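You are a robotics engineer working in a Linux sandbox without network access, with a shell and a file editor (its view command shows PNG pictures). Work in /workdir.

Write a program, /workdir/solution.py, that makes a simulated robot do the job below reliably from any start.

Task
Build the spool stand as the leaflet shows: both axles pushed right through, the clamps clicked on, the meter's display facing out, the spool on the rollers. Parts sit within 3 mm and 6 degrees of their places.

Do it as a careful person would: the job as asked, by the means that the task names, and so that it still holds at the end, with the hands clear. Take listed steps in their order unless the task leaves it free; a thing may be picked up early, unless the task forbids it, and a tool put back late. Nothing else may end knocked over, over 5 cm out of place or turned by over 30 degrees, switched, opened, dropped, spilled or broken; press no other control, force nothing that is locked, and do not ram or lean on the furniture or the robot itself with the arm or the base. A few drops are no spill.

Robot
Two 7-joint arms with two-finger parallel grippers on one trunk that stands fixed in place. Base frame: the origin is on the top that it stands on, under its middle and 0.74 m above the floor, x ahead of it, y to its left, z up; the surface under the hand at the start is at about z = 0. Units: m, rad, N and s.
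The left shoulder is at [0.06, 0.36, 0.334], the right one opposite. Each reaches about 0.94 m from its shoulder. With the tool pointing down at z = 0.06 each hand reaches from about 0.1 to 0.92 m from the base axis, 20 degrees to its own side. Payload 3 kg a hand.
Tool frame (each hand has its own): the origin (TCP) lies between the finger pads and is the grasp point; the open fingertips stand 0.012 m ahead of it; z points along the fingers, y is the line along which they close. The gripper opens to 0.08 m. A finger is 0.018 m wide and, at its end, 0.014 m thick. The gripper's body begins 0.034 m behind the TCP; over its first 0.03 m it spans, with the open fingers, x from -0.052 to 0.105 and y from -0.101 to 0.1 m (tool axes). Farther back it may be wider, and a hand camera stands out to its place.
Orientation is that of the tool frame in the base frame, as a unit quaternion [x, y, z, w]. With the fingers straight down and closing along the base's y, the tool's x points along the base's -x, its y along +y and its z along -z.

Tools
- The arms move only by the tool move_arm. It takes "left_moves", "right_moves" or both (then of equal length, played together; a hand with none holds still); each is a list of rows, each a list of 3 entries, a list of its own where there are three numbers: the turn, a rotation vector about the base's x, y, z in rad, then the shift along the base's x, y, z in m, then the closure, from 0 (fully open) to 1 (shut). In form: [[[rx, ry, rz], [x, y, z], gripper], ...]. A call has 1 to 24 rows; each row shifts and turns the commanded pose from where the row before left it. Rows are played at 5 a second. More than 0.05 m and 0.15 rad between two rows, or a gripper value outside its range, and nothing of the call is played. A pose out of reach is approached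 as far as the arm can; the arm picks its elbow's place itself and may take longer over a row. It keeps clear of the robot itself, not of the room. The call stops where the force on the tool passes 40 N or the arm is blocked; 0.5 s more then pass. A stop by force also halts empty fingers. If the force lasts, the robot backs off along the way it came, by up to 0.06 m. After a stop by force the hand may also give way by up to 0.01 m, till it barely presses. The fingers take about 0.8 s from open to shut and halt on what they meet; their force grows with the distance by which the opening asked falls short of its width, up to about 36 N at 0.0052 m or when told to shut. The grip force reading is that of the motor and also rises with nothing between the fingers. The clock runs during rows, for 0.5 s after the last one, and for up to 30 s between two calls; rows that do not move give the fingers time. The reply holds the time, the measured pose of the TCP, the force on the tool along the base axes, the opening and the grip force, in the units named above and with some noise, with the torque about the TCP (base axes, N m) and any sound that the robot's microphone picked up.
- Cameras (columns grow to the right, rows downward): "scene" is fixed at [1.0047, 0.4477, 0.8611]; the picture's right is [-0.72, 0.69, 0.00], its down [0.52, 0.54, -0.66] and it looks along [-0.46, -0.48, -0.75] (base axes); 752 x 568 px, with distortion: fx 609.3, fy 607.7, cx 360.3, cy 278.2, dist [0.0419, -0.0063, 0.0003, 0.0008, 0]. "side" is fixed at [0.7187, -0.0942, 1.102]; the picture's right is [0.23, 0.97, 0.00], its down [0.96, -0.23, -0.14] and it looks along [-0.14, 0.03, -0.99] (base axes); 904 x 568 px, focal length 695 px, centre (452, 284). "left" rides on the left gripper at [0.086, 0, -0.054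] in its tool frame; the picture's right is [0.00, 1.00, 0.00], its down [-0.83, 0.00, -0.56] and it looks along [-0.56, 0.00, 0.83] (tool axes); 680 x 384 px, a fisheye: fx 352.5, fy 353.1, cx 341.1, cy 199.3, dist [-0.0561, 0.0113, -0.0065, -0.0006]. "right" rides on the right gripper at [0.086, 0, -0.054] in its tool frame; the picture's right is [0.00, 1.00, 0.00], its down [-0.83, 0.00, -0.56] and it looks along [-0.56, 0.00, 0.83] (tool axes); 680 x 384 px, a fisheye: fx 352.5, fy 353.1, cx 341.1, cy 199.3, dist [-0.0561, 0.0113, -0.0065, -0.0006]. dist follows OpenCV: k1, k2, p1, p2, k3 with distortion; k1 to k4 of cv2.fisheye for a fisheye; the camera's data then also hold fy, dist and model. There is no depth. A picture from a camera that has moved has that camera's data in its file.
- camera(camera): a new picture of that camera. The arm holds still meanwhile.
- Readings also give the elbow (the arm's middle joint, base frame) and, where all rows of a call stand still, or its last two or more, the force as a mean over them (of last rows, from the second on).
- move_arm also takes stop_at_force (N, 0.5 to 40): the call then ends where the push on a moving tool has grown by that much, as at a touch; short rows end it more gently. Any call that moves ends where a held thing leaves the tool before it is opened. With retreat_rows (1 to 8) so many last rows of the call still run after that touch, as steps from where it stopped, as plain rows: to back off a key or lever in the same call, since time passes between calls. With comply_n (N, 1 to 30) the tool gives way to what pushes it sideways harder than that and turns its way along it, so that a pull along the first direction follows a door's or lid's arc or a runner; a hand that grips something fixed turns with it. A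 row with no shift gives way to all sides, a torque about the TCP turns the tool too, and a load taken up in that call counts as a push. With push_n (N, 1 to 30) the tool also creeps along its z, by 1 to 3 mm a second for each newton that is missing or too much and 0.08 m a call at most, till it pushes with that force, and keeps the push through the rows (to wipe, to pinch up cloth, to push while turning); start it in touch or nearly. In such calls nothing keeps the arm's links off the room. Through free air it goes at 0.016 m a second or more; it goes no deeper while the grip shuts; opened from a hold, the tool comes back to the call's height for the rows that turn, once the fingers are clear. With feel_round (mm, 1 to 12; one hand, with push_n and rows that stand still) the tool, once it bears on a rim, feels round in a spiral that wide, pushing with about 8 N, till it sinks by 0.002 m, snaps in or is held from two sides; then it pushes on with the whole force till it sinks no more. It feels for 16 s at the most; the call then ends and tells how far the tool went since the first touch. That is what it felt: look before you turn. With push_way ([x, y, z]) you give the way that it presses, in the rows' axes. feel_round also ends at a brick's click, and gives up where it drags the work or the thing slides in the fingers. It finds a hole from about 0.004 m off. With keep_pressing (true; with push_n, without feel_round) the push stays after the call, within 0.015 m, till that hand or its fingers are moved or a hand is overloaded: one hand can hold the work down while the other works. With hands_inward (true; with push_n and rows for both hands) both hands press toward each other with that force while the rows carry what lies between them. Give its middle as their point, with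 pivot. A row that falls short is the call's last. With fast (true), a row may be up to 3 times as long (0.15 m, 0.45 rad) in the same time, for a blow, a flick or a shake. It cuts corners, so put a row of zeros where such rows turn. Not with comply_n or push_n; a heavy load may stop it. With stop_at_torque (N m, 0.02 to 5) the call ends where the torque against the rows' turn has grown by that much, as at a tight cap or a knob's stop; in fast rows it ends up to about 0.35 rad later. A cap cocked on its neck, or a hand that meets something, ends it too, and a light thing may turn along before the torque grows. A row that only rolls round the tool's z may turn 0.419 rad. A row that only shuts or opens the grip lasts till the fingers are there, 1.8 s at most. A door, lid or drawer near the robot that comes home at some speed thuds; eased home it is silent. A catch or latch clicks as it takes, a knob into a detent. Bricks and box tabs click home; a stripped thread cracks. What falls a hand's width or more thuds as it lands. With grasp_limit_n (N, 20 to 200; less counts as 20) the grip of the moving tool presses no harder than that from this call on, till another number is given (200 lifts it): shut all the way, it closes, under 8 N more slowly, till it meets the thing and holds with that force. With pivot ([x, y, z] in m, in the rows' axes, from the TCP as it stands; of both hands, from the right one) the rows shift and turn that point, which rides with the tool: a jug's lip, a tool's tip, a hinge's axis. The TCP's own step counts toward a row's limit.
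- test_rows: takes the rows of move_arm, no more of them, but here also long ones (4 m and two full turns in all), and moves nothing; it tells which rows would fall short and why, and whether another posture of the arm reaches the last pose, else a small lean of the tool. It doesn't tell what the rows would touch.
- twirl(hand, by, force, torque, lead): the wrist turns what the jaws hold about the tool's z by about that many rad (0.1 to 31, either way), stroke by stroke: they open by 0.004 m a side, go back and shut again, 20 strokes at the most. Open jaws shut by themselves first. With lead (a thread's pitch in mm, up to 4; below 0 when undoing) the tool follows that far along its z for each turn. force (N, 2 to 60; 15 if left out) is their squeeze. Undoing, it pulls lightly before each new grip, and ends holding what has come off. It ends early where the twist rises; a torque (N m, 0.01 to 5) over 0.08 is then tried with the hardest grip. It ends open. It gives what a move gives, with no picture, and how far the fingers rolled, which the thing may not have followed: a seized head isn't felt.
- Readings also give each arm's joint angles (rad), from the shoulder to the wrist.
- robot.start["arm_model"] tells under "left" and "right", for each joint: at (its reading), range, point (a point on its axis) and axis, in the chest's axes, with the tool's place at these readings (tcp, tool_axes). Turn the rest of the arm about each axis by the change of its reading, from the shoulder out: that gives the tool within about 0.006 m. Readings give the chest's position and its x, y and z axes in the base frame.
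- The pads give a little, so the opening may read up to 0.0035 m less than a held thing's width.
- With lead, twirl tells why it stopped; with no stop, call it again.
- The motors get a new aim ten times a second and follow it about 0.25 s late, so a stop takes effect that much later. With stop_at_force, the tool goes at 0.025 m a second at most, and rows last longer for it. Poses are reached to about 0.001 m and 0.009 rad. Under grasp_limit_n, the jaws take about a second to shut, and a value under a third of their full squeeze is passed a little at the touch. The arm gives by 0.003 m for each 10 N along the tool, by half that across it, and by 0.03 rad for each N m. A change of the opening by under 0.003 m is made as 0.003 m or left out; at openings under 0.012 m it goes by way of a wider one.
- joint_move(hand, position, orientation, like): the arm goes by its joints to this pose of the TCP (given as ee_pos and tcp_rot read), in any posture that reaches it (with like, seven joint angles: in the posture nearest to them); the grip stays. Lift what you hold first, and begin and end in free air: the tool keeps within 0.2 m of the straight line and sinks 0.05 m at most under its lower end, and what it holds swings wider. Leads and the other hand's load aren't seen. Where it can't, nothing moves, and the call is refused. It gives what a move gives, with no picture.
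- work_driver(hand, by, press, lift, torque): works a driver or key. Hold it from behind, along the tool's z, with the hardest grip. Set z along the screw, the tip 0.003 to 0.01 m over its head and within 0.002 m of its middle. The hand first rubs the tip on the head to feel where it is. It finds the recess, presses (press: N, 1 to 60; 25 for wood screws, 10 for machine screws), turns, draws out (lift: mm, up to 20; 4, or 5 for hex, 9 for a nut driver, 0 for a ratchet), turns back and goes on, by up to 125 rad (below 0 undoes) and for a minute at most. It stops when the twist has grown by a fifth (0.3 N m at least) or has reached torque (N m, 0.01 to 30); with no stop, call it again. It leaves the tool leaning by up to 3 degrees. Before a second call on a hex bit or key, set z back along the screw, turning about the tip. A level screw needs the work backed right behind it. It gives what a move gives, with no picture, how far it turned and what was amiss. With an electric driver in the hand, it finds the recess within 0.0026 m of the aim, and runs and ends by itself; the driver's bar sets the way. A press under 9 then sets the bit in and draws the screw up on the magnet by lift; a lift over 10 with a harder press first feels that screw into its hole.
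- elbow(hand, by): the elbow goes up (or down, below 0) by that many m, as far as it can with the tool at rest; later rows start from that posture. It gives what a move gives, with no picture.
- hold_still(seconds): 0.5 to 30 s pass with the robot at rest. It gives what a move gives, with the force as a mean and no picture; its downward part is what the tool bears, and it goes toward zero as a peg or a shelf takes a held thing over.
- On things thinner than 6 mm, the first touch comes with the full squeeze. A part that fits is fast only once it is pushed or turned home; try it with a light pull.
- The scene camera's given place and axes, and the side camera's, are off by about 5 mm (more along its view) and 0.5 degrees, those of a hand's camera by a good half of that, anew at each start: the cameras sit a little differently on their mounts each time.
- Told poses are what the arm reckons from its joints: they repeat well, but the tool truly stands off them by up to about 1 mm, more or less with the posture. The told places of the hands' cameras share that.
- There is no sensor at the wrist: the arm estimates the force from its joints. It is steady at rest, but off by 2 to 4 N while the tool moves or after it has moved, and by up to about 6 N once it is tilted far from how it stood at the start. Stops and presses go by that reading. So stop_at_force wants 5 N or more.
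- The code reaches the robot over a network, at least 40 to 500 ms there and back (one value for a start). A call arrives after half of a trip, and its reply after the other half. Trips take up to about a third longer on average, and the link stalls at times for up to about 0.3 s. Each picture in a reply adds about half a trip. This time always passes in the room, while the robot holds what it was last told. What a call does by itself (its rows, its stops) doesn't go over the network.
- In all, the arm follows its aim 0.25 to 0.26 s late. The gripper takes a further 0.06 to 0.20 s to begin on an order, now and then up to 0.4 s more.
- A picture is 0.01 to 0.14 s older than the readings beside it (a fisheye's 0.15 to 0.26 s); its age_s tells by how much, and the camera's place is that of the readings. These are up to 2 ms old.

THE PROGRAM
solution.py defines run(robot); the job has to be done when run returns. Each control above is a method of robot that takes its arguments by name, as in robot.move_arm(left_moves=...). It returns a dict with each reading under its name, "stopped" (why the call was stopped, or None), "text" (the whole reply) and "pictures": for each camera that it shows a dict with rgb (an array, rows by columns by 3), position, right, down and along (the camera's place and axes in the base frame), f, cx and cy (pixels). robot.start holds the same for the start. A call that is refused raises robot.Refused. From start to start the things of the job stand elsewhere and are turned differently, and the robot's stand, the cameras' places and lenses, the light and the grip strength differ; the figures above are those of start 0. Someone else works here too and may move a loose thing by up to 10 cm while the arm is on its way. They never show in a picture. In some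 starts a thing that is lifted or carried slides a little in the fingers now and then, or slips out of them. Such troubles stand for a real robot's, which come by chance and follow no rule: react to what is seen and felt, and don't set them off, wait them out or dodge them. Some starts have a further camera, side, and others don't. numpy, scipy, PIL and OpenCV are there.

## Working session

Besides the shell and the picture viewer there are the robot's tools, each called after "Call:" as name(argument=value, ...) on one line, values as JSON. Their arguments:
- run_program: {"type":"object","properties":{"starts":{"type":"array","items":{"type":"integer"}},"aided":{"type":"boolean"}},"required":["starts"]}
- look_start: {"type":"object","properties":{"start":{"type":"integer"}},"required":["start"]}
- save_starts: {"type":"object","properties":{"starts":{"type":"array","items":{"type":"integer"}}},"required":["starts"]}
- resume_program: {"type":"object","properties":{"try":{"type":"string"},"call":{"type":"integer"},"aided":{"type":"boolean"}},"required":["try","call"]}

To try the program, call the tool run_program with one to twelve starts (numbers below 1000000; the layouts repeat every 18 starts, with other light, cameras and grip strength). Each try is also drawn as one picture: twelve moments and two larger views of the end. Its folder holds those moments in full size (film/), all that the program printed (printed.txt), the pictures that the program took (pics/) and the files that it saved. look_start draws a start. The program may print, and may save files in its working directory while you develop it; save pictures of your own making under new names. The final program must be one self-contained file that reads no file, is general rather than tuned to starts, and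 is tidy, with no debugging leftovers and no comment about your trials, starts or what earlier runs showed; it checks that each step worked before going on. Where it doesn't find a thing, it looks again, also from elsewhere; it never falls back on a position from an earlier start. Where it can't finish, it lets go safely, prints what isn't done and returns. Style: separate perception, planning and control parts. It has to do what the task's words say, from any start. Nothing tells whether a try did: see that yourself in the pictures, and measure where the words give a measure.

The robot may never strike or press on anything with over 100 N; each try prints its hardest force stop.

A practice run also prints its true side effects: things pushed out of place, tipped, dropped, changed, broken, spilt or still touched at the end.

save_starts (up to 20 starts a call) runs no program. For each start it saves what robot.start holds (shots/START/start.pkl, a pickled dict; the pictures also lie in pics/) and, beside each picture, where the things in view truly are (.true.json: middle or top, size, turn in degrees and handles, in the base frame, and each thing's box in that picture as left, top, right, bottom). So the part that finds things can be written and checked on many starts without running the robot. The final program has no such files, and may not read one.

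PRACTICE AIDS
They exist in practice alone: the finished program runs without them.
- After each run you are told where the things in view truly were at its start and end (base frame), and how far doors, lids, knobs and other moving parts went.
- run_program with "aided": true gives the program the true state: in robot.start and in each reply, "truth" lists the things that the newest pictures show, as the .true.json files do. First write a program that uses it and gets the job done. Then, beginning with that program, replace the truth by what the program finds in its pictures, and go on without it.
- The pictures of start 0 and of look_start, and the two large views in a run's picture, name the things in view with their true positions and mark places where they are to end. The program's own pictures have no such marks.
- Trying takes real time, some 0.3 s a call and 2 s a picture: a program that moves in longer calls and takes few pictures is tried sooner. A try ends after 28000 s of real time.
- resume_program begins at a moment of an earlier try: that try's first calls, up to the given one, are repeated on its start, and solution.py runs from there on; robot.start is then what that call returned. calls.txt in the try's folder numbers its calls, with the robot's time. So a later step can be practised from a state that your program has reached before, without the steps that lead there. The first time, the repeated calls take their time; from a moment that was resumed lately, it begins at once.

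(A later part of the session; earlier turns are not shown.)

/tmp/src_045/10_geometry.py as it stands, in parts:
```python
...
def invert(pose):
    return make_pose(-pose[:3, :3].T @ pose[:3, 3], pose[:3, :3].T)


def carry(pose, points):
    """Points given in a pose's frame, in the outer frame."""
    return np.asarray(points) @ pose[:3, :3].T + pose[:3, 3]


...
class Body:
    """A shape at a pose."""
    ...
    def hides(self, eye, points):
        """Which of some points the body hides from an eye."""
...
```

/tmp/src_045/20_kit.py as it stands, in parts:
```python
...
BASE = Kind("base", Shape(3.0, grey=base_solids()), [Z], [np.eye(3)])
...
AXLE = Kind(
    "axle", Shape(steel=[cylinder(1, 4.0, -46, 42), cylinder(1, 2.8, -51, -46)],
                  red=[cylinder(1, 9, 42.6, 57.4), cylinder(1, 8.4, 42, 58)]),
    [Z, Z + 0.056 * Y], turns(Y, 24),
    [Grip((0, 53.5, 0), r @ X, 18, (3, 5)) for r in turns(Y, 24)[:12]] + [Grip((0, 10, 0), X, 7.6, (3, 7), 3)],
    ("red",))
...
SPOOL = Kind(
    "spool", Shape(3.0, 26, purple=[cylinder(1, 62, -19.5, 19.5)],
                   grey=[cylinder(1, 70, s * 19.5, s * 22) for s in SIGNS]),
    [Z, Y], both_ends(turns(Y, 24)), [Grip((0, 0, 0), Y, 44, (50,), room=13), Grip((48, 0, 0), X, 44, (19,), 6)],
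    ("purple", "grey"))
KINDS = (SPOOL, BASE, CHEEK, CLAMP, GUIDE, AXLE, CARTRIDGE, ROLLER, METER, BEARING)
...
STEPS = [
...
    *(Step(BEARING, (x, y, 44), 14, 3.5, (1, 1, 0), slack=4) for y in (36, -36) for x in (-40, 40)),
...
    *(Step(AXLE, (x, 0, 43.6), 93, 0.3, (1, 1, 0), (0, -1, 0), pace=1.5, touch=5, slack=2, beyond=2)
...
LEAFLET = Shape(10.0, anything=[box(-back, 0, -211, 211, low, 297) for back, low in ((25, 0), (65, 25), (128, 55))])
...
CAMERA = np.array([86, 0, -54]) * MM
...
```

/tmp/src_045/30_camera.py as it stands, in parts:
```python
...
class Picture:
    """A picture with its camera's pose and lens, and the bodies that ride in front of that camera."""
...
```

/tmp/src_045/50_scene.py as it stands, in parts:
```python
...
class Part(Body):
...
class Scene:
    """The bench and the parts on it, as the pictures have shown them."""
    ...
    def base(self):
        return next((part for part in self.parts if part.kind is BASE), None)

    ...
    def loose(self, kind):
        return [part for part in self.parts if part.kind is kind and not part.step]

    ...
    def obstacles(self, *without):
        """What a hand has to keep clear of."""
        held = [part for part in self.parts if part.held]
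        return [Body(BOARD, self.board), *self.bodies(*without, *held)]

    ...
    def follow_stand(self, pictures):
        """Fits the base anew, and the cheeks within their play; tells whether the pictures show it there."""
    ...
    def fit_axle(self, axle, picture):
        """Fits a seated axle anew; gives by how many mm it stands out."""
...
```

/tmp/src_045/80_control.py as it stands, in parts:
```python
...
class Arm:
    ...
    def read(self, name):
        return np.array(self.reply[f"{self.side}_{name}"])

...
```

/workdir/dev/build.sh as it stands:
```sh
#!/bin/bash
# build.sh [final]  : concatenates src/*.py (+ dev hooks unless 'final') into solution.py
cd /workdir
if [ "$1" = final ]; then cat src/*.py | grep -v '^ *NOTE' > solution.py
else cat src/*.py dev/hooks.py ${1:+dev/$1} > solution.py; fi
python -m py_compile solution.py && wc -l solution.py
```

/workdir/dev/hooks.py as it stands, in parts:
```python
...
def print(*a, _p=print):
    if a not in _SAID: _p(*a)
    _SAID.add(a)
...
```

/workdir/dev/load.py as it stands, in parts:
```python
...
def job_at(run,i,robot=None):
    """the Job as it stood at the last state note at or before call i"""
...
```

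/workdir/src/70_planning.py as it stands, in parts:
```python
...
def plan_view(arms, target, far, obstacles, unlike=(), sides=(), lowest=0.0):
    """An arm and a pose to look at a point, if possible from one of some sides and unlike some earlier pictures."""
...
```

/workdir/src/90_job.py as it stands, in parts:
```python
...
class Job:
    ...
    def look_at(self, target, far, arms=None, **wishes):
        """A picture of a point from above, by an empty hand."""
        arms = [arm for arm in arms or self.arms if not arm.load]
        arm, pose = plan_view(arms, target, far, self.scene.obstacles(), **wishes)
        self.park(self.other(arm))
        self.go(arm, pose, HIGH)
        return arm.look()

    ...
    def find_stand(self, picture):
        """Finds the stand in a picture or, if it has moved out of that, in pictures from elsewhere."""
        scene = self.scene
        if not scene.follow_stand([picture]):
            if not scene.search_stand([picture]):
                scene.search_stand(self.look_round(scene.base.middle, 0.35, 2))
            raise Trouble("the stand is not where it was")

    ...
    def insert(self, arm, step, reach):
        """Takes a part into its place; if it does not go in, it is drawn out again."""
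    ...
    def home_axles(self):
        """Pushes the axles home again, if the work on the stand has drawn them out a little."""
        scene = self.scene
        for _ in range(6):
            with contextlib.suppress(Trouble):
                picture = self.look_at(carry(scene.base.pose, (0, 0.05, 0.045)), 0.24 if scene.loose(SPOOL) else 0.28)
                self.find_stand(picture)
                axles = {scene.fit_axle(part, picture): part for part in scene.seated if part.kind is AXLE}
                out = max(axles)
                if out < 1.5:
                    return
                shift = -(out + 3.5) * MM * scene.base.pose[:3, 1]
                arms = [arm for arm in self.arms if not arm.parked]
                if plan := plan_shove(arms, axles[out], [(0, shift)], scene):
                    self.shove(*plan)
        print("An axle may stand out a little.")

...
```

```bash
cd /workdir && ls -la runs/047_start48/pics | tail; python - <<'E'
import cv2, glob, numpy as np
fs = sorted(glob.glob('runs/047_start48/pics/*.png'))[-2:]
print(fs)
im = [cv2.resize(cv2.imread(f), None, fx=1.6, fy=1.6, interpolation=cv2.INTER_CUBIC) for f in fs]
cv2.imwrite('/tmp/s.png', np.vstack(im))
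E
cat dev/load.py; grep -n "^AXLE\|^STEPS" -A14 src/20_kit.py | head -70
```

```text
total 664
drwxr-xr-x 2 agent agent   4096 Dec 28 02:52 .
drwxr-xr-x 4 agent agent   4096 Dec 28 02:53 ..
-rw-r--r-- 1 agent agent    273 Jan  1  1970 1471_left.json
-rw-r--r-- 1 agent agent 347945 Jan  1  1970 1471_left.png
-rw-r--r-- 1 agent agent    274 Jan  1  1970 1484_right.json
-rw-r--r-- 1 agent agent 311872 Jan  1  1970 1484_right.png
['runs/047_start48/pics/1471_left.png', 'runs/047_start48/pics/1484_right.png']
"""exec all src files into a namespace: from load import *"""
import glob, pickle, sys, time, json
sys.path.insert(0,'/workdir/dev')
for _f in sorted(glob.glob('/workdir/src/*.py')): exec(compile(open(_f).read(),_f,'exec'),globals())
from PIL import Image, ImageDraw
np.set_printoptions(precision=2,suppress=True,linewidth=200)
def start(n): return pickle.load(open(f'/workdir/shots/{n}/start.pkl','rb'))
STARTS=[*range(20),21,24,34,1000,5003,77777]
def sheet(ims,cols,path='/tmp/s.png',labels=None):
    h=max(i.shape[0] for i in ims); w=max(i.shape[1] for i in ims); rows=(len(ims)+cols-1)//cols
    o=Image.new('RGB',(w*cols,h*rows)); d=ImageDraw.Draw(o)
    for k,i in enumerate(ims):
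        o.paste(Image.fromarray(np.ascontiguousarray(i.astype(np.uint8))),((k%cols)*w,(k//cols)*h))
        d.text(((k%cols)*w+3,(k//cols)*h+3),str(labels[k]) if labels else str(k),fill=(255,0,255))
    o.save(path)
def overlay(pic,bodies,others=(),centre=None,w=680,h=384,z=1.0,gam=0.75):
    u0=pic.size/2 if centre is None else (pic.project(np.array(centre)) if len(centre)==3 else np.array(centre))
    M=np.array([[z,0,w/2-u0[0]*z],[0,z,h/2-u0[1]*z]])
    im=cv2.warpAffine(pic.rgb,M,(w,h),flags=cv2.INTER_CUBIC); im=(255*(np.clip(im,0,255)/255)**gam).astype(np.uint8)
    for b in bodies:
        px,_,_=visible_edges(pic,b,[o for o in (*others,*bodies) if o is not b],np.eye(4),5000)
        for q in (px-u0)*z+[w/2,h/2]:
            if z>1.5: cv2.circle(im,(int(round(q[0])),int(round(q[1]))),1,(255,0,0),-1)
            elif 0<=q[0]<w-1 and 0<=q[1]<h-1: im[int(round(q[1])),int(round(q[0]))]=(255,0,0)
    return im
def tool_pose(r,side): return make_pose(r[side+'_ee_pos'],Rotation.from_quat(r[side+'_tcp_rot']).as_matrix())
def six(p): return np.r_[p[:3,3]*1000,Rotation.from_matrix(p[:3,:3]).as_rotvec(degrees=True)]
KIND={'cheek':CHEEK,'bearing':BEARING,'roller':ROLLER,'axle':AXLE,'cartridge':CARTRIDGE,'meter':METER,'guide':GUIDE,'spool':SPOOL,'clamp':CLAMP,'base':BASE}
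def truth_things(n):
    T={}
    for f in glob.glob(f'/workdir/shots/{n}/pics/*.true.json'):
        for t in json.load(open(f))['things']: T[(t['name'],tuple(t['centre']))]=t
    return list(T.values())
def unpack(r):
    r=dict(r); r['pictures']={k:dict(v,rgb=cv2.imdecode(v['rgb'],-1)) for k,v in r['pictures'].items()}; return r
@lru_cache(maxsize=2)
def runlog(name):
    d=(glob.glob(f'/workdir/runs/{name}')+glob.glob(f'/workdir/runs/{name}_*'))[0]; return pickle.load(open(d+'/log.pkl','rb'))
class Replay:
    """plays a recorded run back, call by call"""
    class Refused(Exception): pass
    def __init__(s,name): s.log,s.notes=runlog(name); s.start=unpack(s.log[0][2]); s.i=0
    def __getattr__(s,n):
        def f(**k):
            s.i+=1
            if s.i>=len(s.log): raise EOFError('end of log')
            if s.log[s.i][0]!=n: raise EOFError(f'call {s.i}: {n} vs {s.log[s.i][0]}')
            return unpack(s.log[s.i][2])
        return f
def log_truth(log,upto=None):
    T={}
    for c in log[:upto]:
        t=c[2].get('truth') or []
        if isinstance(t,dict): t=[x for v in t.values() for x in (v['things'] if isinstance(v,dict) else v)]
        for x in t: T[(x['name'],tuple(np.round(x.get('centre',x.get('top')),3)))]=x
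    return list(T.values())
NAMES={'side cheek':'cheek','red bearing':'bearing','flanged roller':'roller','knobbed axle':'axle','desiccant cartridge':'cartridge','humidity meter':'meter','filament guide':'guide','sample spool':'spool','bearing clamp':'clamp'}
def kind_of(t):
    for k in ('cheek','bearing','roller','axle','cartridge','meter','guide','spool','clamp'):
        if NAMES.get(t['name'])==k: return k
    return 'base' if 'base' in t['name'] else None
def compare(scene,T,verbose=False):
    out=[]; used=set()
    for t in T:
        k=kind_of(t)
        if not k: continue
        c=np.array(t.get('centre',t.get('top')))
        ps=[p for p in scene.parts if p.kind.name==k]
        if not ps: out.append(f'MISSING {k}'); continue
        p=min(ps,key=lambda p:np.linalg.norm(p.middle-c)); e=(p.middle-c)*1000
        if np.linalg.norm(e)>12: out.append(f'MISSING {k}@{c}'); continue
        used.add(p)
        if verbose or np.linalg.norm(e)>3: out.append(f'{k} {np.round(e,1)}')
    for p in scene.parts:
        if p not in used and p.kind is not BASE: out.append(f'EXTRA {p.kind.name}@{np.round(p.middle,3)}')
    return out
def survey_pics(name):
    R=Replay(name); job=Job(R)
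    shots={a:[(R.start['pictures'][a.side],a.pose)] for a in job.arms}; last={}
    for m,k,r in R.log[1:]:
        if m=='move_arm': last=r
        elif k.get('camera') in('left','right'):
            a=job.arms[k['camera']=='right']; shots[a].append((unpack(r)['pictures'][a.side],tool_pose(last,a.side)))
            if sum(map(len,shots.values()))==10: break
    pics=[]
    for a in job.arms:
        a.mount=find_mount(shots[a]); pics+=[Picture(d,a.mount,[Body(fingers_shape(80),t)]) for d,t in shots[a][1:]]
    return R,job,pics,shots
PALETTE=np.uint8([(150,110,80),(240,220,170),(90,50,20),(0,0,0),(210,210,210),(80,80,80),(40,80,220),(150,50,200),(230,20,20),(255,140,0),(30,200,60),(255,240,0),(150,255,200)])
def job_at(run,i,robot=None):
    """the Job as it stood at the last state note at or before call i"""
    global find_board
    R=Replay(run); n=[n for n in R.notes if n[1]=='state' and n[0]<=i][-1]; st=n[5]
    keep,find_board=find_board,lambda p:st['board']; job=Job(R); find_board=keep; R.i=n[0]; s=job.scene
    s.board=st['board']; s.leaflet=[Body(LEAFLET,p) for p in st['leaflet']]
    for a,p in zip(job.arms,st.get('parked',(0,0))): a.parked=p
    s.parts=[Part(KIND[k].shape,p,KIND[k],None if sp is None else STEPS[sp],h,d) for k,p,sp,h,d in st['parts']]
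    for a,(r,aim,op,m,ld,g) in zip(job.arms,st['arms']):
        a.reply,a.aim,a.opening,a.mount=r,aim,op,m
        if ld is not None: a.load=s.parts[ld]; a.grasp=Grasp(g[0],a.load.kind.grips[g[1]])
    return job,STEPS[n[4]]
96:AXLE = Kind(
97-    "axle", Shape(steel=[cylinder(1, 4.0, -46, 42), cylinder(1, 2.8, -51, -46)],
98-                  red=[cylinder(1, 9, 42.6, 57.4), cylinder(1, 8.4, 42, 58)]),
99-    [Z, Z + 0.056 * Y], turns(Y, 24),
100-    [Grip((0, 53.5, 0), r @ X, 18, (3, 5)) for r in turns(Y, 24)[:12]] + [Grip((0, 10, 0), X, 7.6, (3, 7), 3)],
101-    ("red",))
102-CLAMP = Kind(
103-    "clamp", Shape(yellow=[box(-60, 60, -6, 6, 20, 28), box(-27, 27, -6, 6, 12, 20), box(-12, 12, -6, 6, 0, 12),
104-                           *(box(s * 54, s * 60, -6, 6, 12, 20) for s in SIGNS)]),
105-    [Z, Y, -Z], turns(Z, 2),
106-    [Grip((0, 0, 22), Y, 12, (4,)), Grip((0, 0, 6), Y, 12, (0, 7), 3),
107-     Grip((0, 0, 14), Z, 28, (0, 7.5), 2), *(Grip((x, 0, 24), Z, 8, (0, 7.5), 2) for x in (-40, 40)),
108-     Grip((0, 0, 1), X, 24, (7.5,), 4), Grip((0, 0, 9), X, 54, (7.5,), 4),
109-     *(Grip((x, 0, 24), Y, 12, (2, 7), 4) for x in (-52, 52))])
110-GUIDE = Kind(
--
161:STEPS = [
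162-    Step(CARTRIDGE, (0, 0, 10), 7.5, shows_from=(X, -X), shows=(0.75, 0.35)),
163-    *(Step(CHEEK, (0, y, 10), 12.8, shows=(0.57, 0.35)) for y in (36, -36)),
164-    *(Step(BEARING, (x, y, 44), 14, 3.5, (1, 1, 0), slack=4) for y in (36, -36) for x in (-40, 40)),
165-    *(Step(ROLLER, (x, 0, 43.4), 28, 2, (0, 1, 0), shows=(0.66, 0.7)) for x in (-40, 40)),
166-    *(Step(AXLE, (x, 0, 43.6), 93, 0.3, (1, 1, 0), (0, -1, 0), pace=1.5, touch=5, slack=2, beyond=2)
167-      for x in (-40, 40)),
168-    *(Step(CLAMP, (0, y, 35.6), 11.5, 2.5, (1, 1, 0), clicks=True) for y in (36.8, -36.8)),
169-    Step(GUIDE, (-85, 0, 10), 16.6),
170-    Step(METER, (83, 0, 10), 8.5, shows_from=(X,)),
171-    Step(SPOOL, (0, 0, 115), 10, slack=2.5),
172-]
173-
174-# The ground beside the stand that the axles are pushed in over, in the base's frame, and that which a hand needs
175-# round a part to pick it up.
```

View /tmp/s.png

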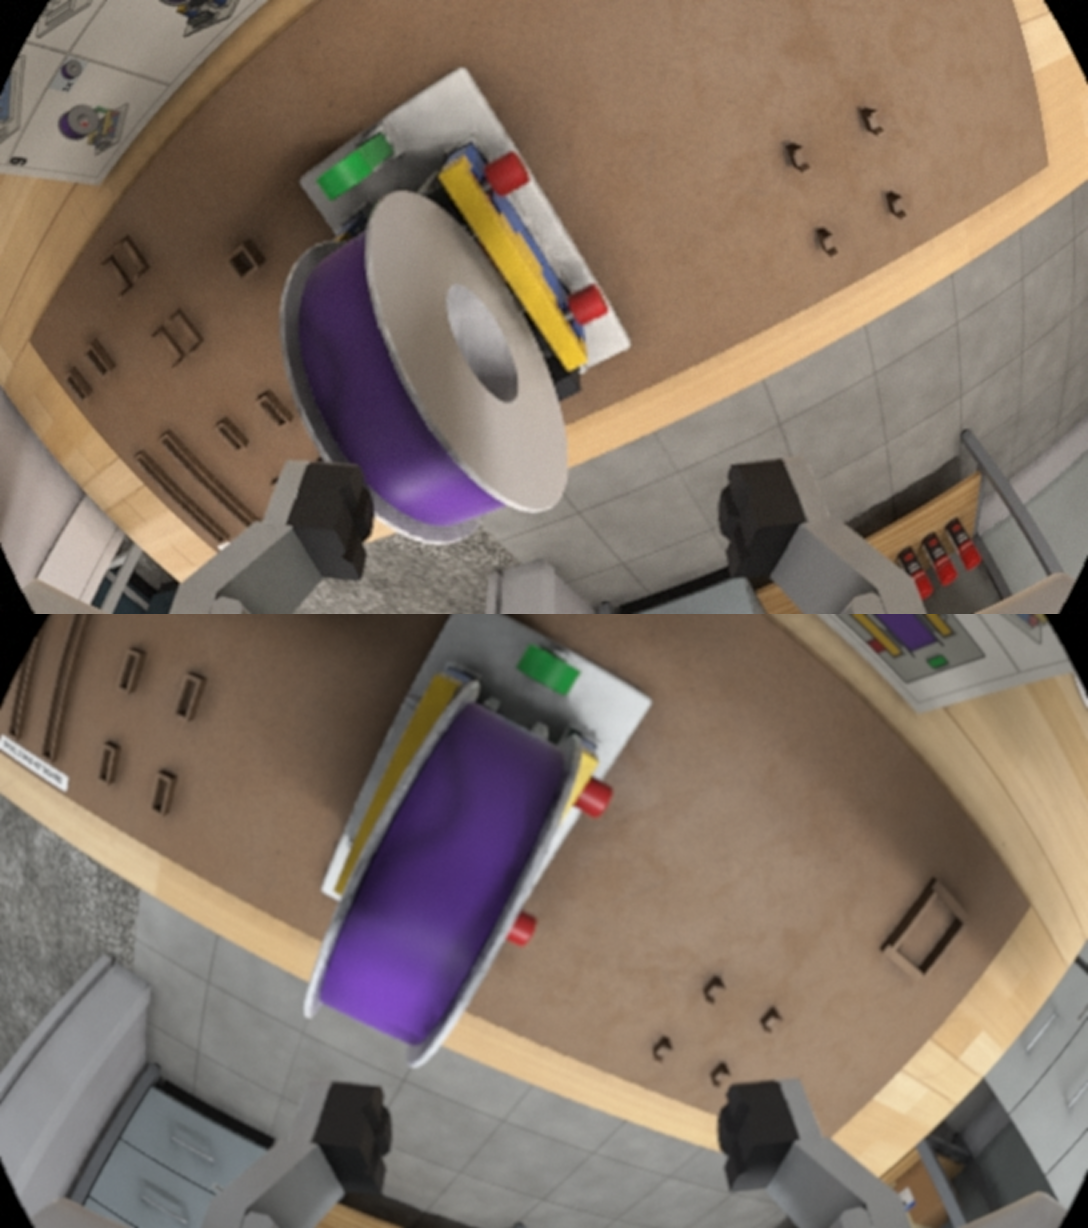

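```bash
cd /workdir && export OMP_NUM_THREADS=1 && grep -n "^def plan_view" -A36 src/70_planning.py; cat > /tmp/b1.py <<'E'
import sys; sys.path.insert(0,'/workdir/dev')
from load import *
exec(open('/tmp/state.py').read())
st = pickle.loads(bytes.fromhex(_STATE)); K = {k.name: k for k in (*KINDS, BASE)}
def NOTE(*a): print('   ',a[0],a[3],a[4])
s = Scene.__new__(Scene); s.board = st["board"]; s.leaflet = [Body(LEAFLET, p) for p in st["leaflet"]]; s.lost = []; s.refuted = []
s.parts = [Part(K[k].shape, p, K[k], None if sp is None else STEPS[sp], h, d) for k, p, sp, h, d in st["parts"]]
for f,m in (('1471_left',st['arms'][0][3]),('1484_right',st['arms'][1][3])):
    d=json.load(open(f'/workdir/runs/047_start48/pics/{f}.json')); d['rgb']=np.array(Image.open(f'/workdir/runs/047_start48/pics/{f}.png').convert('RGB'))
    p=Picture(d,m); print(f, d['position'], s.follow_stand([p]))
    for a in s.seated:
        if a.kind is AXLE: print(a.middle, s.fit_axle(a,p))
E
python /tmp/b1.py
```

```text
93:def plan_view(arms, target, far, obstacles, unlike=(), sides=(), lowest=0.0):
94-    """An arm and a pose to look at a point, if possible from one of some sides and unlike some earlier pictures."""
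95-    rotations = [yaw @ turn(lean * DEG * Y) @ DOWN for yaw in turns(Z, 12) for lean in (-15, 5, 25, 45)]
96-    poses = np.array([view_pose(target, far, rotation) for rotation in rotations])
97-    sights = poses[:, :3, :3] @ SIGHT
98-    costs = np.where(poses[:, 2, 3] > lowest, 3 * (1 + sights[:, 2]), np.inf)
99-    costs += sum(8 * np.maximum(sights @ unit(target - picture.eye) - 0.7, 0) for picture in unlike)
100-    costs += 6 * np.min([1 + sights @ side for side in (sides if len(sides) else [0 * Z])], axis=0)
101-    options = []
102-    for arm in arms:
103-        postures, strains = arm.chain.postures(poses, obstacles)
104-        efforts = costs + strains + 0.15 * np.abs(postures - arm.joints).sum(1) + 0.1 * (1 + poses[:, 0, 0])
105-        options += [(effort, (arm, pose)) for effort, pose in zip(efforts, poses) if np.isfinite(effort)]
106-    screens = [body for body in obstacles if body.gap_to_points(target[None], MM) > 0]
107-
108-    def blocked(view):
109-        arm, pose = view
110-        eye = carry(pose, CAMERA)
111-        if clearance(arm.bodies(pose), obstacles, 0.03) < 0.02:
112-            return np.inf
113-        return 8 * any(body.hides(eye, (target + 0.03 * unit(eye - target))[None]) for body in screens)
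114-
115-    view = cheapest(options, blocked)
116-    if not view:
117-        raise Trouble("there is no place to look from")
118-    return view
119-
120-
121-@dataclass(eq=False)
122-class Grasp:
123-    """The tool's pose in a part's frame, with its grip and with how little it is liked."""
124-    pose: np.ndarray
125-    grip: Grip
126-    cost: float = 0.0
127-
128-    def as_measured(self, part, tool):
129-        """The grasp that a tool really has on a part, which the pads keep centred and square."""
1471_left [0.4085, 0.0925, 0.313] True
[ 0.46 -0.01  0.05] 4.50291245268291
[ 0.54 -0.01  0.05] 3.9186583128772954
1484_right [0.4093, -0.0113, 0.3129] True
[ 0.46 -0.    0.05] -0.4837518192918663
[ 0.54 -0.    0.05] -7.230807797909104
```

```bash
cd /workdir && export OMP_NUM_THREADS=1 && python - <<'E'
import sys; sys.path.insert(0,'dev')
p='src/90_job.py'; s=open(p).read()
old='''                picture = self.look_at(carry(scene.base.pose, (0, 0.05, 0.045)), 0.24 if scene.loose(SPOOL) else 0.28)
                self.find_stand(picture)
'''
new='''                far, sides = (0.24, []) if scene.loose(SPOOL) else (0.28, [scene.base.pose[:3, 1]])
                picture = self.look_at(carry(scene.base.pose, (0, 0.05, 0.045)), far, sides=sides)
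                self.find_stand(picture)
'''
assert old in s; open(p,'w').write(s.replace(old,new))
E
cat > /tmp/b2.py <<'E'
import sys; sys.path.insert(0,'/workdir/dev')
from load import *
def NOTE(*a): pass
for run in ('045_start208','045_start209','045_start210','045_start211','045_start38','045_start49'):
    job,step=job_at(run,10**6); s=job.scene
    t=carry(s.base.pose,(0,0.05,0.045))
    for arms in (job.arms, job.arms[:1], job.arms[1:]):
        try:
            arm,pose=plan_view(arms,t,0.28,s.obstacles(),sides=[s.base.pose[:3,1]])
            eye=carry(pose,CAMERA); sp=[p for p in s.seated if p.kind is SPOOL][0]
            pts=np.array([carry(s.base.pose,(x,0.043,0.0526)) for x in (-0.04,0.04)])
            print(run,len(arms),arm.side,carry(invert(s.base.pose),eye),sp.hides(eye,pts))
        except Trouble as e: print(run,e)
E
python /tmp/b2.py
```

```text
045_start208 2 left [-0.    0.24  0.25] [False False]
045_start208 1 left [-0.    0.24  0.25] [False False]
045_start208 1 right [-0.04  0.12  0.31] [False False]
045_start209 2 left [-0.    0.24  0.25] [False False]
045_start209 1 left [-0.    0.24  0.25] [False False]
045_start209 1 right [-0.    0.14  0.31] [False False]
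045_start210 2 left [-0.    0.24  0.25] [False False]
045_start210 1 left [-0.    0.24  0.25] [False False]
045_start210 1 right [-0.04  0.12  0.31] [False False]
045_start211 2 left [-0.    0.24  0.25] [False False]
045_start211 1 left [-0.    0.24  0.25] [False False]
045_start211 1 right [-0.04  0.12  0.31] [False False]
045_start38 2 left [-0.    0.24  0.25] [False False]
045_start38 1 left [-0.    0.24  0.25] [False False]
045_start38 1 right [-0.04  0.12  0.31] [False False]
045_start49 2 left [-0.    0.24  0.25] [False False]
045_start49 1 left [-0.    0.24  0.25] [False False]
045_start49 1 right [-0.04  0.12  0.31] [False False]
```

```bash
cd /workdir && dev/build.sh final && awk 'length>120' solution.py | wc -l; grep -n "NOTE\|pickle\|open(" solution.py; python -m pyflakes solution.py 2>&1 | head; cp solution.py /tmp/final_048.py; rm -rf /tmp/src_048; cp -r src /tmp/src_048
```

```text
2457 solution.py
0
python3.13: No module named pyflakes
```

Call:
run_program(starts=[212,213,214,215,216,217])

```text
start 212: the program ran to its end; ended at 848 s after 517 calls; force stops 0; side effects: none; picture: runs/048_start212/film.png
truly, at the start (base frame, m): side cheek middle [0.55, -0.405, 0.027], turned 90.0 degrees; side cheek middle [0.55, -0.343, 0.027], turned 90.0 degrees; red bearing middle [0.589, -0.265, 0.019], turned 0.0 degrees; red bearing middle [0.589, -0.205, 0.019], turned 0.0 degrees; red bearing middle [0.519, -0.265, 0.019], turned 0.0 degrees; red bearing middle [0.519, -0.205, 0.019], turned 0.0 degrees; flanged roller middle [0.429, -0.235, 0.026], turned 0.0 degrees; knobbed axle middle [0.594, 0.222, 0.021], turned 0.0 degrees; flanged roller middle [0.359, -0.235, 0.026], turned 0.0 degrees; knobbed axle middle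 [0.534, 0.222, 0.021], turned 0.0 degrees; desiccant cartridge middle [0.57, -0.135, 0.022], turned 90.0 degrees; humidity meter middle [0.568, 0.476, 0.016], turned 154.0 degrees; filament guide middle [0.42, -0.135, 0.048], turned 90.0 degrees; sample spool middle [0.41, 0.32, 0.08], turned -149.0 degrees; bearing clamp middle [0.395, -0.405, 0.022], turned 90.0 degrees; bearing clamp middle [0.395, -0.343, 0.022], turned 90.0 degrees
truly, at the end (base frame, m): side cheek middle [0.5, -0.046, 0.036], turned 90.0 degrees; side cheek middle [0.501, 0.026, 0.036], turned 90.0 degrees; red bearing middle [0.541, -0.046, 0.052], turned 0.0 degrees; red bearing middle [0.541, 0.026, 0.052], turned -1.0 degrees; red bearing middle [0.46, -0.046, 0.052], turned 0.0 degrees; red bearing middle [0.46, 0.026, 0.052], turned 0.0 degrees; flanged roller middle [0.46, -0.009, 0.051], turned 0.0 degrees; knobbed axle middle [0.541, -0.006, 0.051], turned 0.0 degrees; flanged roller middle [0.541, -0.01, 0.051], turned 0.0 degrees; knobbed axle middle [0.46, -0.006, 0.051], turned 0.0 degrees; desiccant cartridge middle [0.5, -0.01, 0.032], turned 90.0 degrees; humidity meter middle [0.583, -0.01, 0.034], turned 90.0 degrees; filament guide middle [0.415, -0.01, 0.058], turned 90.0 degrees; sample spool middle [0.5, -0.01, 0.122], turned 0.0 degrees; bearing clamp middle [0.5, -0.046, 0.058], turned 90.0 degrees; bearing clamp middle [0.501, 0.026, 0.058], turned 90.0 degrees
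cheek: the cheek did not go in
bearing: the bearing did not go in
bearing: the bearing did not go in

start 213: the program ran to its end; ended at 862 s after 490 calls; force stops 0; side effects: none; picture: runs/048_start213/film.png
truly, at the start (base frame, m): side cheek middle [0.55, -0.455, 0.027], turned 90.0 degrees; side cheek middle [0.55, -0.393, 0.027], turned 90.0 degrees; red bearing middle [0.589, -0.315, 0.019], turned 0.0 degrees; red bearing middle [0.589, -0.255, 0.019], turned 0.0 degrees; red bearing middle [0.519, -0.315, 0.019], turned 0.0 degrees; red bearing middle [0.519, -0.255, 0.019], turned 0.0 degrees; flanged roller middle [0.429, -0.285, 0.026], turned 0.0 degrees; knobbed axle middle [0.594, 0.172, 0.021], turned 0.0 degrees; flanged roller middle [0.359, -0.285, 0.026], turned 0.0 degrees; knobbed axle middle [0.534, 0.172, 0.021], turned 0.0 degrees; desiccant cartridge middle [0.57, -0.185, 0.022], turned 90.0 degrees; humidity meter middle [0.579, 0.346, 0.024], turned 37.0 degrees; filament guide middle [0.42, -0.185, 0.048], turned 90.0 degrees; sample spool middle [0.41, 0.27, 0.08], turned -142.0 degrees; bearing clamp middle [0.395, -0.455, 0.022], turned 90.0 degrees; bearing clamp middle [0.395, -0.393, 0.022], turned 90.0 degrees
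truly, at the end (base frame, m): side cheek middle [0.5, -0.096, 0.036], turned 90.0 degrees; side cheek middle [0.5, -0.024, 0.036], turned 90.0 degrees; red bearing middle [0.541, -0.096, 0.052], turned 0.0 degrees; red bearing middle [0.54, -0.024, 0.052], turned 0.0 degrees; red bearing middle [0.46, -0.096, 0.052], turned 0.0 degrees; red bearing middle [0.459, -0.024, 0.052], turned 0.0 degrees; flanged roller middle [0.459, -0.06, 0.051], turned -179.0 degrees; knobbed axle middle [0.54, -0.056, 0.051], turned 0.0 degrees; flanged roller middle [0.541, -0.06, 0.051], turned 0.0 degrees; knobbed axle middle [0.459, -0.056, 0.051], turned 0.0 degrees; desiccant cartridge middle [0.5, -0.06, 0.032], turned 90.0 degrees; humidity meter middle [0.583, -0.06, 0.034], turned 90.0 degrees; filament guide middle [0.415, -0.06, 0.058], turned 89.0 degrees; sample spool middle [0.5, -0.059, 0.122], turned 0.0 degrees; bearing clamp middle [0.5, -0.096, 0.058], turned 90.0 degrees; bearing clamp middle [0.5, -0.024, 0.058], turned 90.0 degrees
guide: the guide slipped out of the hand

start 214: the program ran to its end; ended at 976 s after 563 calls; force stops 0; side effects: none; picture: runs/048_start214/film.png
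truly, at the start (base frame, m): side cheek middle [0.816, -0.215, 0.027], turned -145.0 degrees; side cheek middle [0.702, -0.207, 0.027], turned 135.0 degrees; red bearing middle [0.675, -0.124, 0.019], turned 45.0 degrees; red bearing middle [0.632, -0.082, 0.019], turned 45.0 degrees; red bearing middle [0.625, -0.174, 0.019], turned 45.0 degrees; red bearing middle [0.583, -0.131, 0.019], turned 45.0 degrees; flanged roller middle [0.54, -0.216, 0.026], turned 45.0 degrees; knobbed axle middle [0.334, 0.224, 0.021], turned 45.0 degrees; flanged roller middle [0.491, -0.266, 0.026], turned 45.0 degrees; knobbed axle middle [0.292, 0.181, 0.021], turned 45.0 degrees; desiccant cartridge middle [0.569, -0.046, 0.022], turned 135.0 degrees; humidity meter middle [0.298, 0.359, 0.007], turned 139.0 degrees; filament guide middle [0.463, -0.152, 0.048], turned 135.0 degrees; sample spool middle [0.134, 0.163, 0.08], turned -89.0 degrees; bearing clamp middle [0.637, -0.36, 0.022], turned 135.0 degrees; bearing clamp middle [0.593, -0.317, 0.022], turned 135.0 degrees
truly, at the end (base frame, m): side cheek middle [0.458, -0.032, 0.036], turned 135.0 degrees; side cheek middle [0.406, 0.019, 0.036], turned 135.0 degrees; red bearing middle [0.486, -0.003, 0.052], turned 45.0 degrees; red bearing middle [0.435, 0.048, 0.052], turned 45.0 degrees; red bearing middle [0.429, -0.061, 0.052], turned 45.0 degrees; red bearing middle [0.378, -0.009, 0.052], turned 45.0 degrees; flanged roller middle [0.403, -0.035, 0.051], turned 45.0 degrees; knobbed axle middle [0.457, 0.025, 0.051], turned 45.0 degrees; flanged roller middle [0.46, 0.023, 0.051], turned 45.0 degrees; knobbed axle middle [0.401, -0.032, 0.051], turned 45.0 degrees; desiccant cartridge middle [0.432, -0.006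, 0.032], turned 135.0 degrees; humidity meter middle [0.491, 0.052, 0.034], turned 135.0 degrees; filament guide middle [0.372, -0.067, 0.058], turned 135.0 degrees; sample spool middle [0.433, -0.007, 0.122], turned -125.0 degrees; bearing clamp middle [0.458, -0.032, 0.058], turned 134.0 degrees; bearing clamp middle [0.406, 0.019, 0.058], turned 135.0 degrees
meter: the meter is not where it was
meter: the meter has slid in the hand
spool: the right arm would fall short
spool: the right arm would fall short
spool: the right arm would fall short

start 215: the program ran to its end; ended at 1233 s after 611 calls; force stops 0; side effects: none; picture: runs/048_start215/film.png
truly, at the start (base frame, m): side cheek middle [0.55, -0.405, 0.027], turned 90.0 degrees; side cheek middle [0.55, -0.343, 0.027], turned 90.0 degrees; red bearing middle [0.589, -0.265, 0.019], turned 0.0 degrees; red bearing middle [0.589, -0.205, 0.019], turned 0.0 degrees; red bearing middle [0.519, -0.265, 0.019], turned 0.0 degrees; red bearing middle [0.519, -0.205, 0.019], turned 0.0 degrees; flanged roller middle [0.429, -0.235, 0.026], turned 0.0 degrees; knobbed axle middle [0.594, 0.222, 0.021], turned 0.0 degrees; flanged roller middle [0.359, -0.235, 0.026], turned 0.0 degrees; knobbed axle middle [0.534, 0.222, 0.021], turned 0.0 degrees; desiccant cartridge middle [0.57, -0.135, 0.022], turned 90.0 degrees; humidity meter middle [0.525, 0.488, 0.016], turned -99.0 degrees; filament guide middle [0.42, -0.135, 0.048], turned 90.0 degrees; sample spool middle [0.41, 0.32, 0.08], turned -149.0 degrees; bearing clamp middle [0.395, -0.405, 0.022], turned 90.0 degrees; bearing clamp middle [0.395, -0.343, 0.022], turned 90.0 degrees
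truly, at the end (base frame, m): side cheek middle [0.5, -0.046, 0.036], turned 90.0 degrees; side cheek middle [0.5, 0.026, 0.036], turned -90.0 degrees; red bearing middle [0.54, -0.046, 0.052], turned 0.0 degrees; red bearing middle [0.541, 0.026, 0.052], turned 0.0 degrees; red bearing middle [0.46, -0.046, 0.052], turned 0.0 degrees; red bearing middle [0.46, 0.026, 0.052], turned 0.0 degrees; flanged roller middle [0.46, -0.01, 0.051], turned -1.0 degrees; knobbed axle middle [0.541, -0.006, 0.051], turned 0.0 degrees; flanged roller middle [0.541, -0.01, 0.051], turned 0.0 degrees; knobbed axle middle [0.46, -0.006, 0.051], turned -1.0 degrees; desiccant cartridge middle [0.5, -0.01, 0.032], turned 90.0 degrees; humidity meter middle [0.583, -0.01, 0.034], turned 90.0 degrees; filament guide middle [0.415, -0.01, 0.058], turned 90.0 degrees; sample spool middle [0.5, -0.01, 0.122], turned 0.0 degrees; bearing clamp middle [0.5, -0.046, 0.058], turned 90.0 degrees; bearing clamp middle [0.5, 0.026, 0.058], turned 90.0 degrees
cartridge: the cartridge is not where it was
cheek: the cheek slipped out of the hand
cheek: the cheek is not where it was
meter: the meter slipped out of the hand

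start 216: the program ran to its end; ended at 957 s after 472 calls; force stops 0; side effects: none; picture: runs/048_start216/film.png
truly, at the start (base frame, m): side cheek middle [0.55, -0.405, 0.027], turned 90.0 degrees; side cheek middle [0.55, -0.343, 0.027], turned 90.0 degrees; red bearing middle [0.589, -0.265, 0.019], turned 0.0 degrees; red bearing middle [0.589, -0.205, 0.019], turned 0.0 degrees; red bearing middle [0.519, -0.265, 0.019], turned 0.0 degrees; red bearing middle [0.519, -0.205, 0.019], turned 0.0 degrees; flanged roller middle [0.429, -0.235, 0.026], turned 0.0 degrees; knobbed axle middle [0.594, 0.222, 0.021], turned 0.0 degrees; flanged roller middle [0.359, -0.235, 0.026], turned 0.0 degrees; knobbed axle middle [0.534, 0.222, 0.021], turned 0.0 degrees; desiccant cartridge middle [0.57, -0.135, 0.022], turned 90.0 degrees; humidity meter middle [0.553, 0.408, 0.024], turned 125.0 degrees; filament guide middle [0.42, -0.135, 0.048], turned 90.0 degrees; sample spool middle [0.41, 0.32, 0.08], turned -142.0 degrees; bearing clamp middle [0.395, -0.405, 0.022], turned 90.0 degrees; bearing clamp middle [0.395, -0.343, 0.022], turned 90.0 degrees
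truly, at the end (base frame, m): side cheek middle [0.501, -0.046, 0.036], turned 90.0 degrees; side cheek middle [0.501, 0.026, 0.036], turned 90.0 degrees; red bearing middle [0.541, -0.046, 0.052], turned 0.0 degrees; red bearing middle [0.541, 0.026, 0.052], turned 0.0 degrees; red bearing middle [0.46, -0.046, 0.052], turned 0.0 degrees; red bearing middle [0.46, 0.026, 0.052], turned 0.0 degrees; flanged roller middle [0.46, -0.01, 0.051], turned 0.0 degrees; knobbed axle middle [0.541, -0.006, 0.051], turned 0.0 degrees; flanged roller middle [0.541, -0.01, 0.051], turned 0.0 degrees; knobbed axle middle [0.46, -0.006, 0.051], turned 0.0 degrees; desiccant cartridge middle [0.501, -0.01, 0.032], turned 90.0 degrees; humidity meter middle [0.583, -0.01, 0.034], turned 90.0 degrees; filament guide middle [0.415, -0.01, 0.058], turned 90.0 degrees; sample spool middle [0.501, -0.011, 0.122], turned 0.0 degrees; bearing clamp middle [0.501, -0.046, 0.058], turned 90.0 degrees; bearing clamp middle [0.501, 0.026, 0.058], turned 90.0 degrees
roller: the right hand missed the roller
roller: the right hand missed the roller

start 217: the program ran to its end; ended at 1126 s after 655 calls; force stops 0; side effects: none; picture: runs/048_start217/film.png
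truly, at the start (base frame, m): side cheek middle [0.55, -0.405, 0.027], turned 90.0 degrees; side cheek middle [0.55, -0.343, 0.027], turned 90.0 degrees; red bearing middle [0.589, -0.265, 0.019], turned 0.0 degrees; red bearing middle [0.589, -0.205, 0.019], turned 0.0 degrees; red bearing middle [0.519, -0.265, 0.019], turned 0.0 degrees; red bearing middle [0.519, -0.205, 0.019], turned 0.0 degrees; flanged roller middle [0.429, -0.235, 0.026], turned 0.0 degrees; knobbed axle middle [0.594, 0.222, 0.021], turned 0.0 degrees; flanged roller middle [0.359, -0.235, 0.026], turned 0.0 degrees; knobbed axle middle [0.534, 0.222, 0.021], turned 0.0 degrees; desiccant cartridge middle [0.57, -0.135, 0.022], turned 90.0 degrees; humidity meter middle [0.638, 0.439, 0.022], turned 65.0 degrees; filament guide middle [0.42, -0.135, 0.048], turned 90.0 degrees; sample spool middle [0.41, 0.32, 0.08], turned -137.0 degrees; bearing clamp middle [0.395, -0.405, 0.022], turned 90.0 degrees; bearing clamp middle [0.395, -0.343, 0.022], turned 90.0 degrees
truly, at the end (base frame, m): side cheek middle [0.5, -0.046, 0.036], turned 90.0 degrees; side cheek middle [0.5, 0.026, 0.036], turned 90.0 degrees; red bearing middle [0.54, -0.047, 0.052], turned 0.0 degrees; red bearing middle [0.54, 0.026, 0.052], turned 0.0 degrees; red bearing middle [0.459, -0.047, 0.052], turned 0.0 degrees; red bearing middle [0.459, 0.026, 0.052], turned 0.0 degrees; flanged roller middle [0.459, -0.01, 0.051], turned 0.0 degrees; knobbed axle middle [0.54, -0.006, 0.051], turned 0.0 degrees; flanged roller middle [0.54, -0.01, 0.051], turned 180.0 degrees; knobbed axle middle [0.459, -0.006, 0.051], turned -1.0 degrees; desiccant cartridge middle [0.5, -0.01, 0.032], turned 89.0 degrees; humidity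 meter middle [0.583, -0.01, 0.034], turned 90.0 degrees; filament guide middle [0.415, -0.01, 0.058], turned 90.0 degrees; sample spool middle [0.5, -0.01, 0.122], turned 0.0 degrees; bearing clamp middle [0.5, -0.046, 0.058], turned 90.0 degrees; bearing clamp middle [0.5, 0.026, 0.058], turned 90.0 degrees
axle: the axle did not go in
axle: the axle did not go in
meter: the meter is not where it was
meter: the meter slipped out of the hand
meter: the meter has slid in the hand
```

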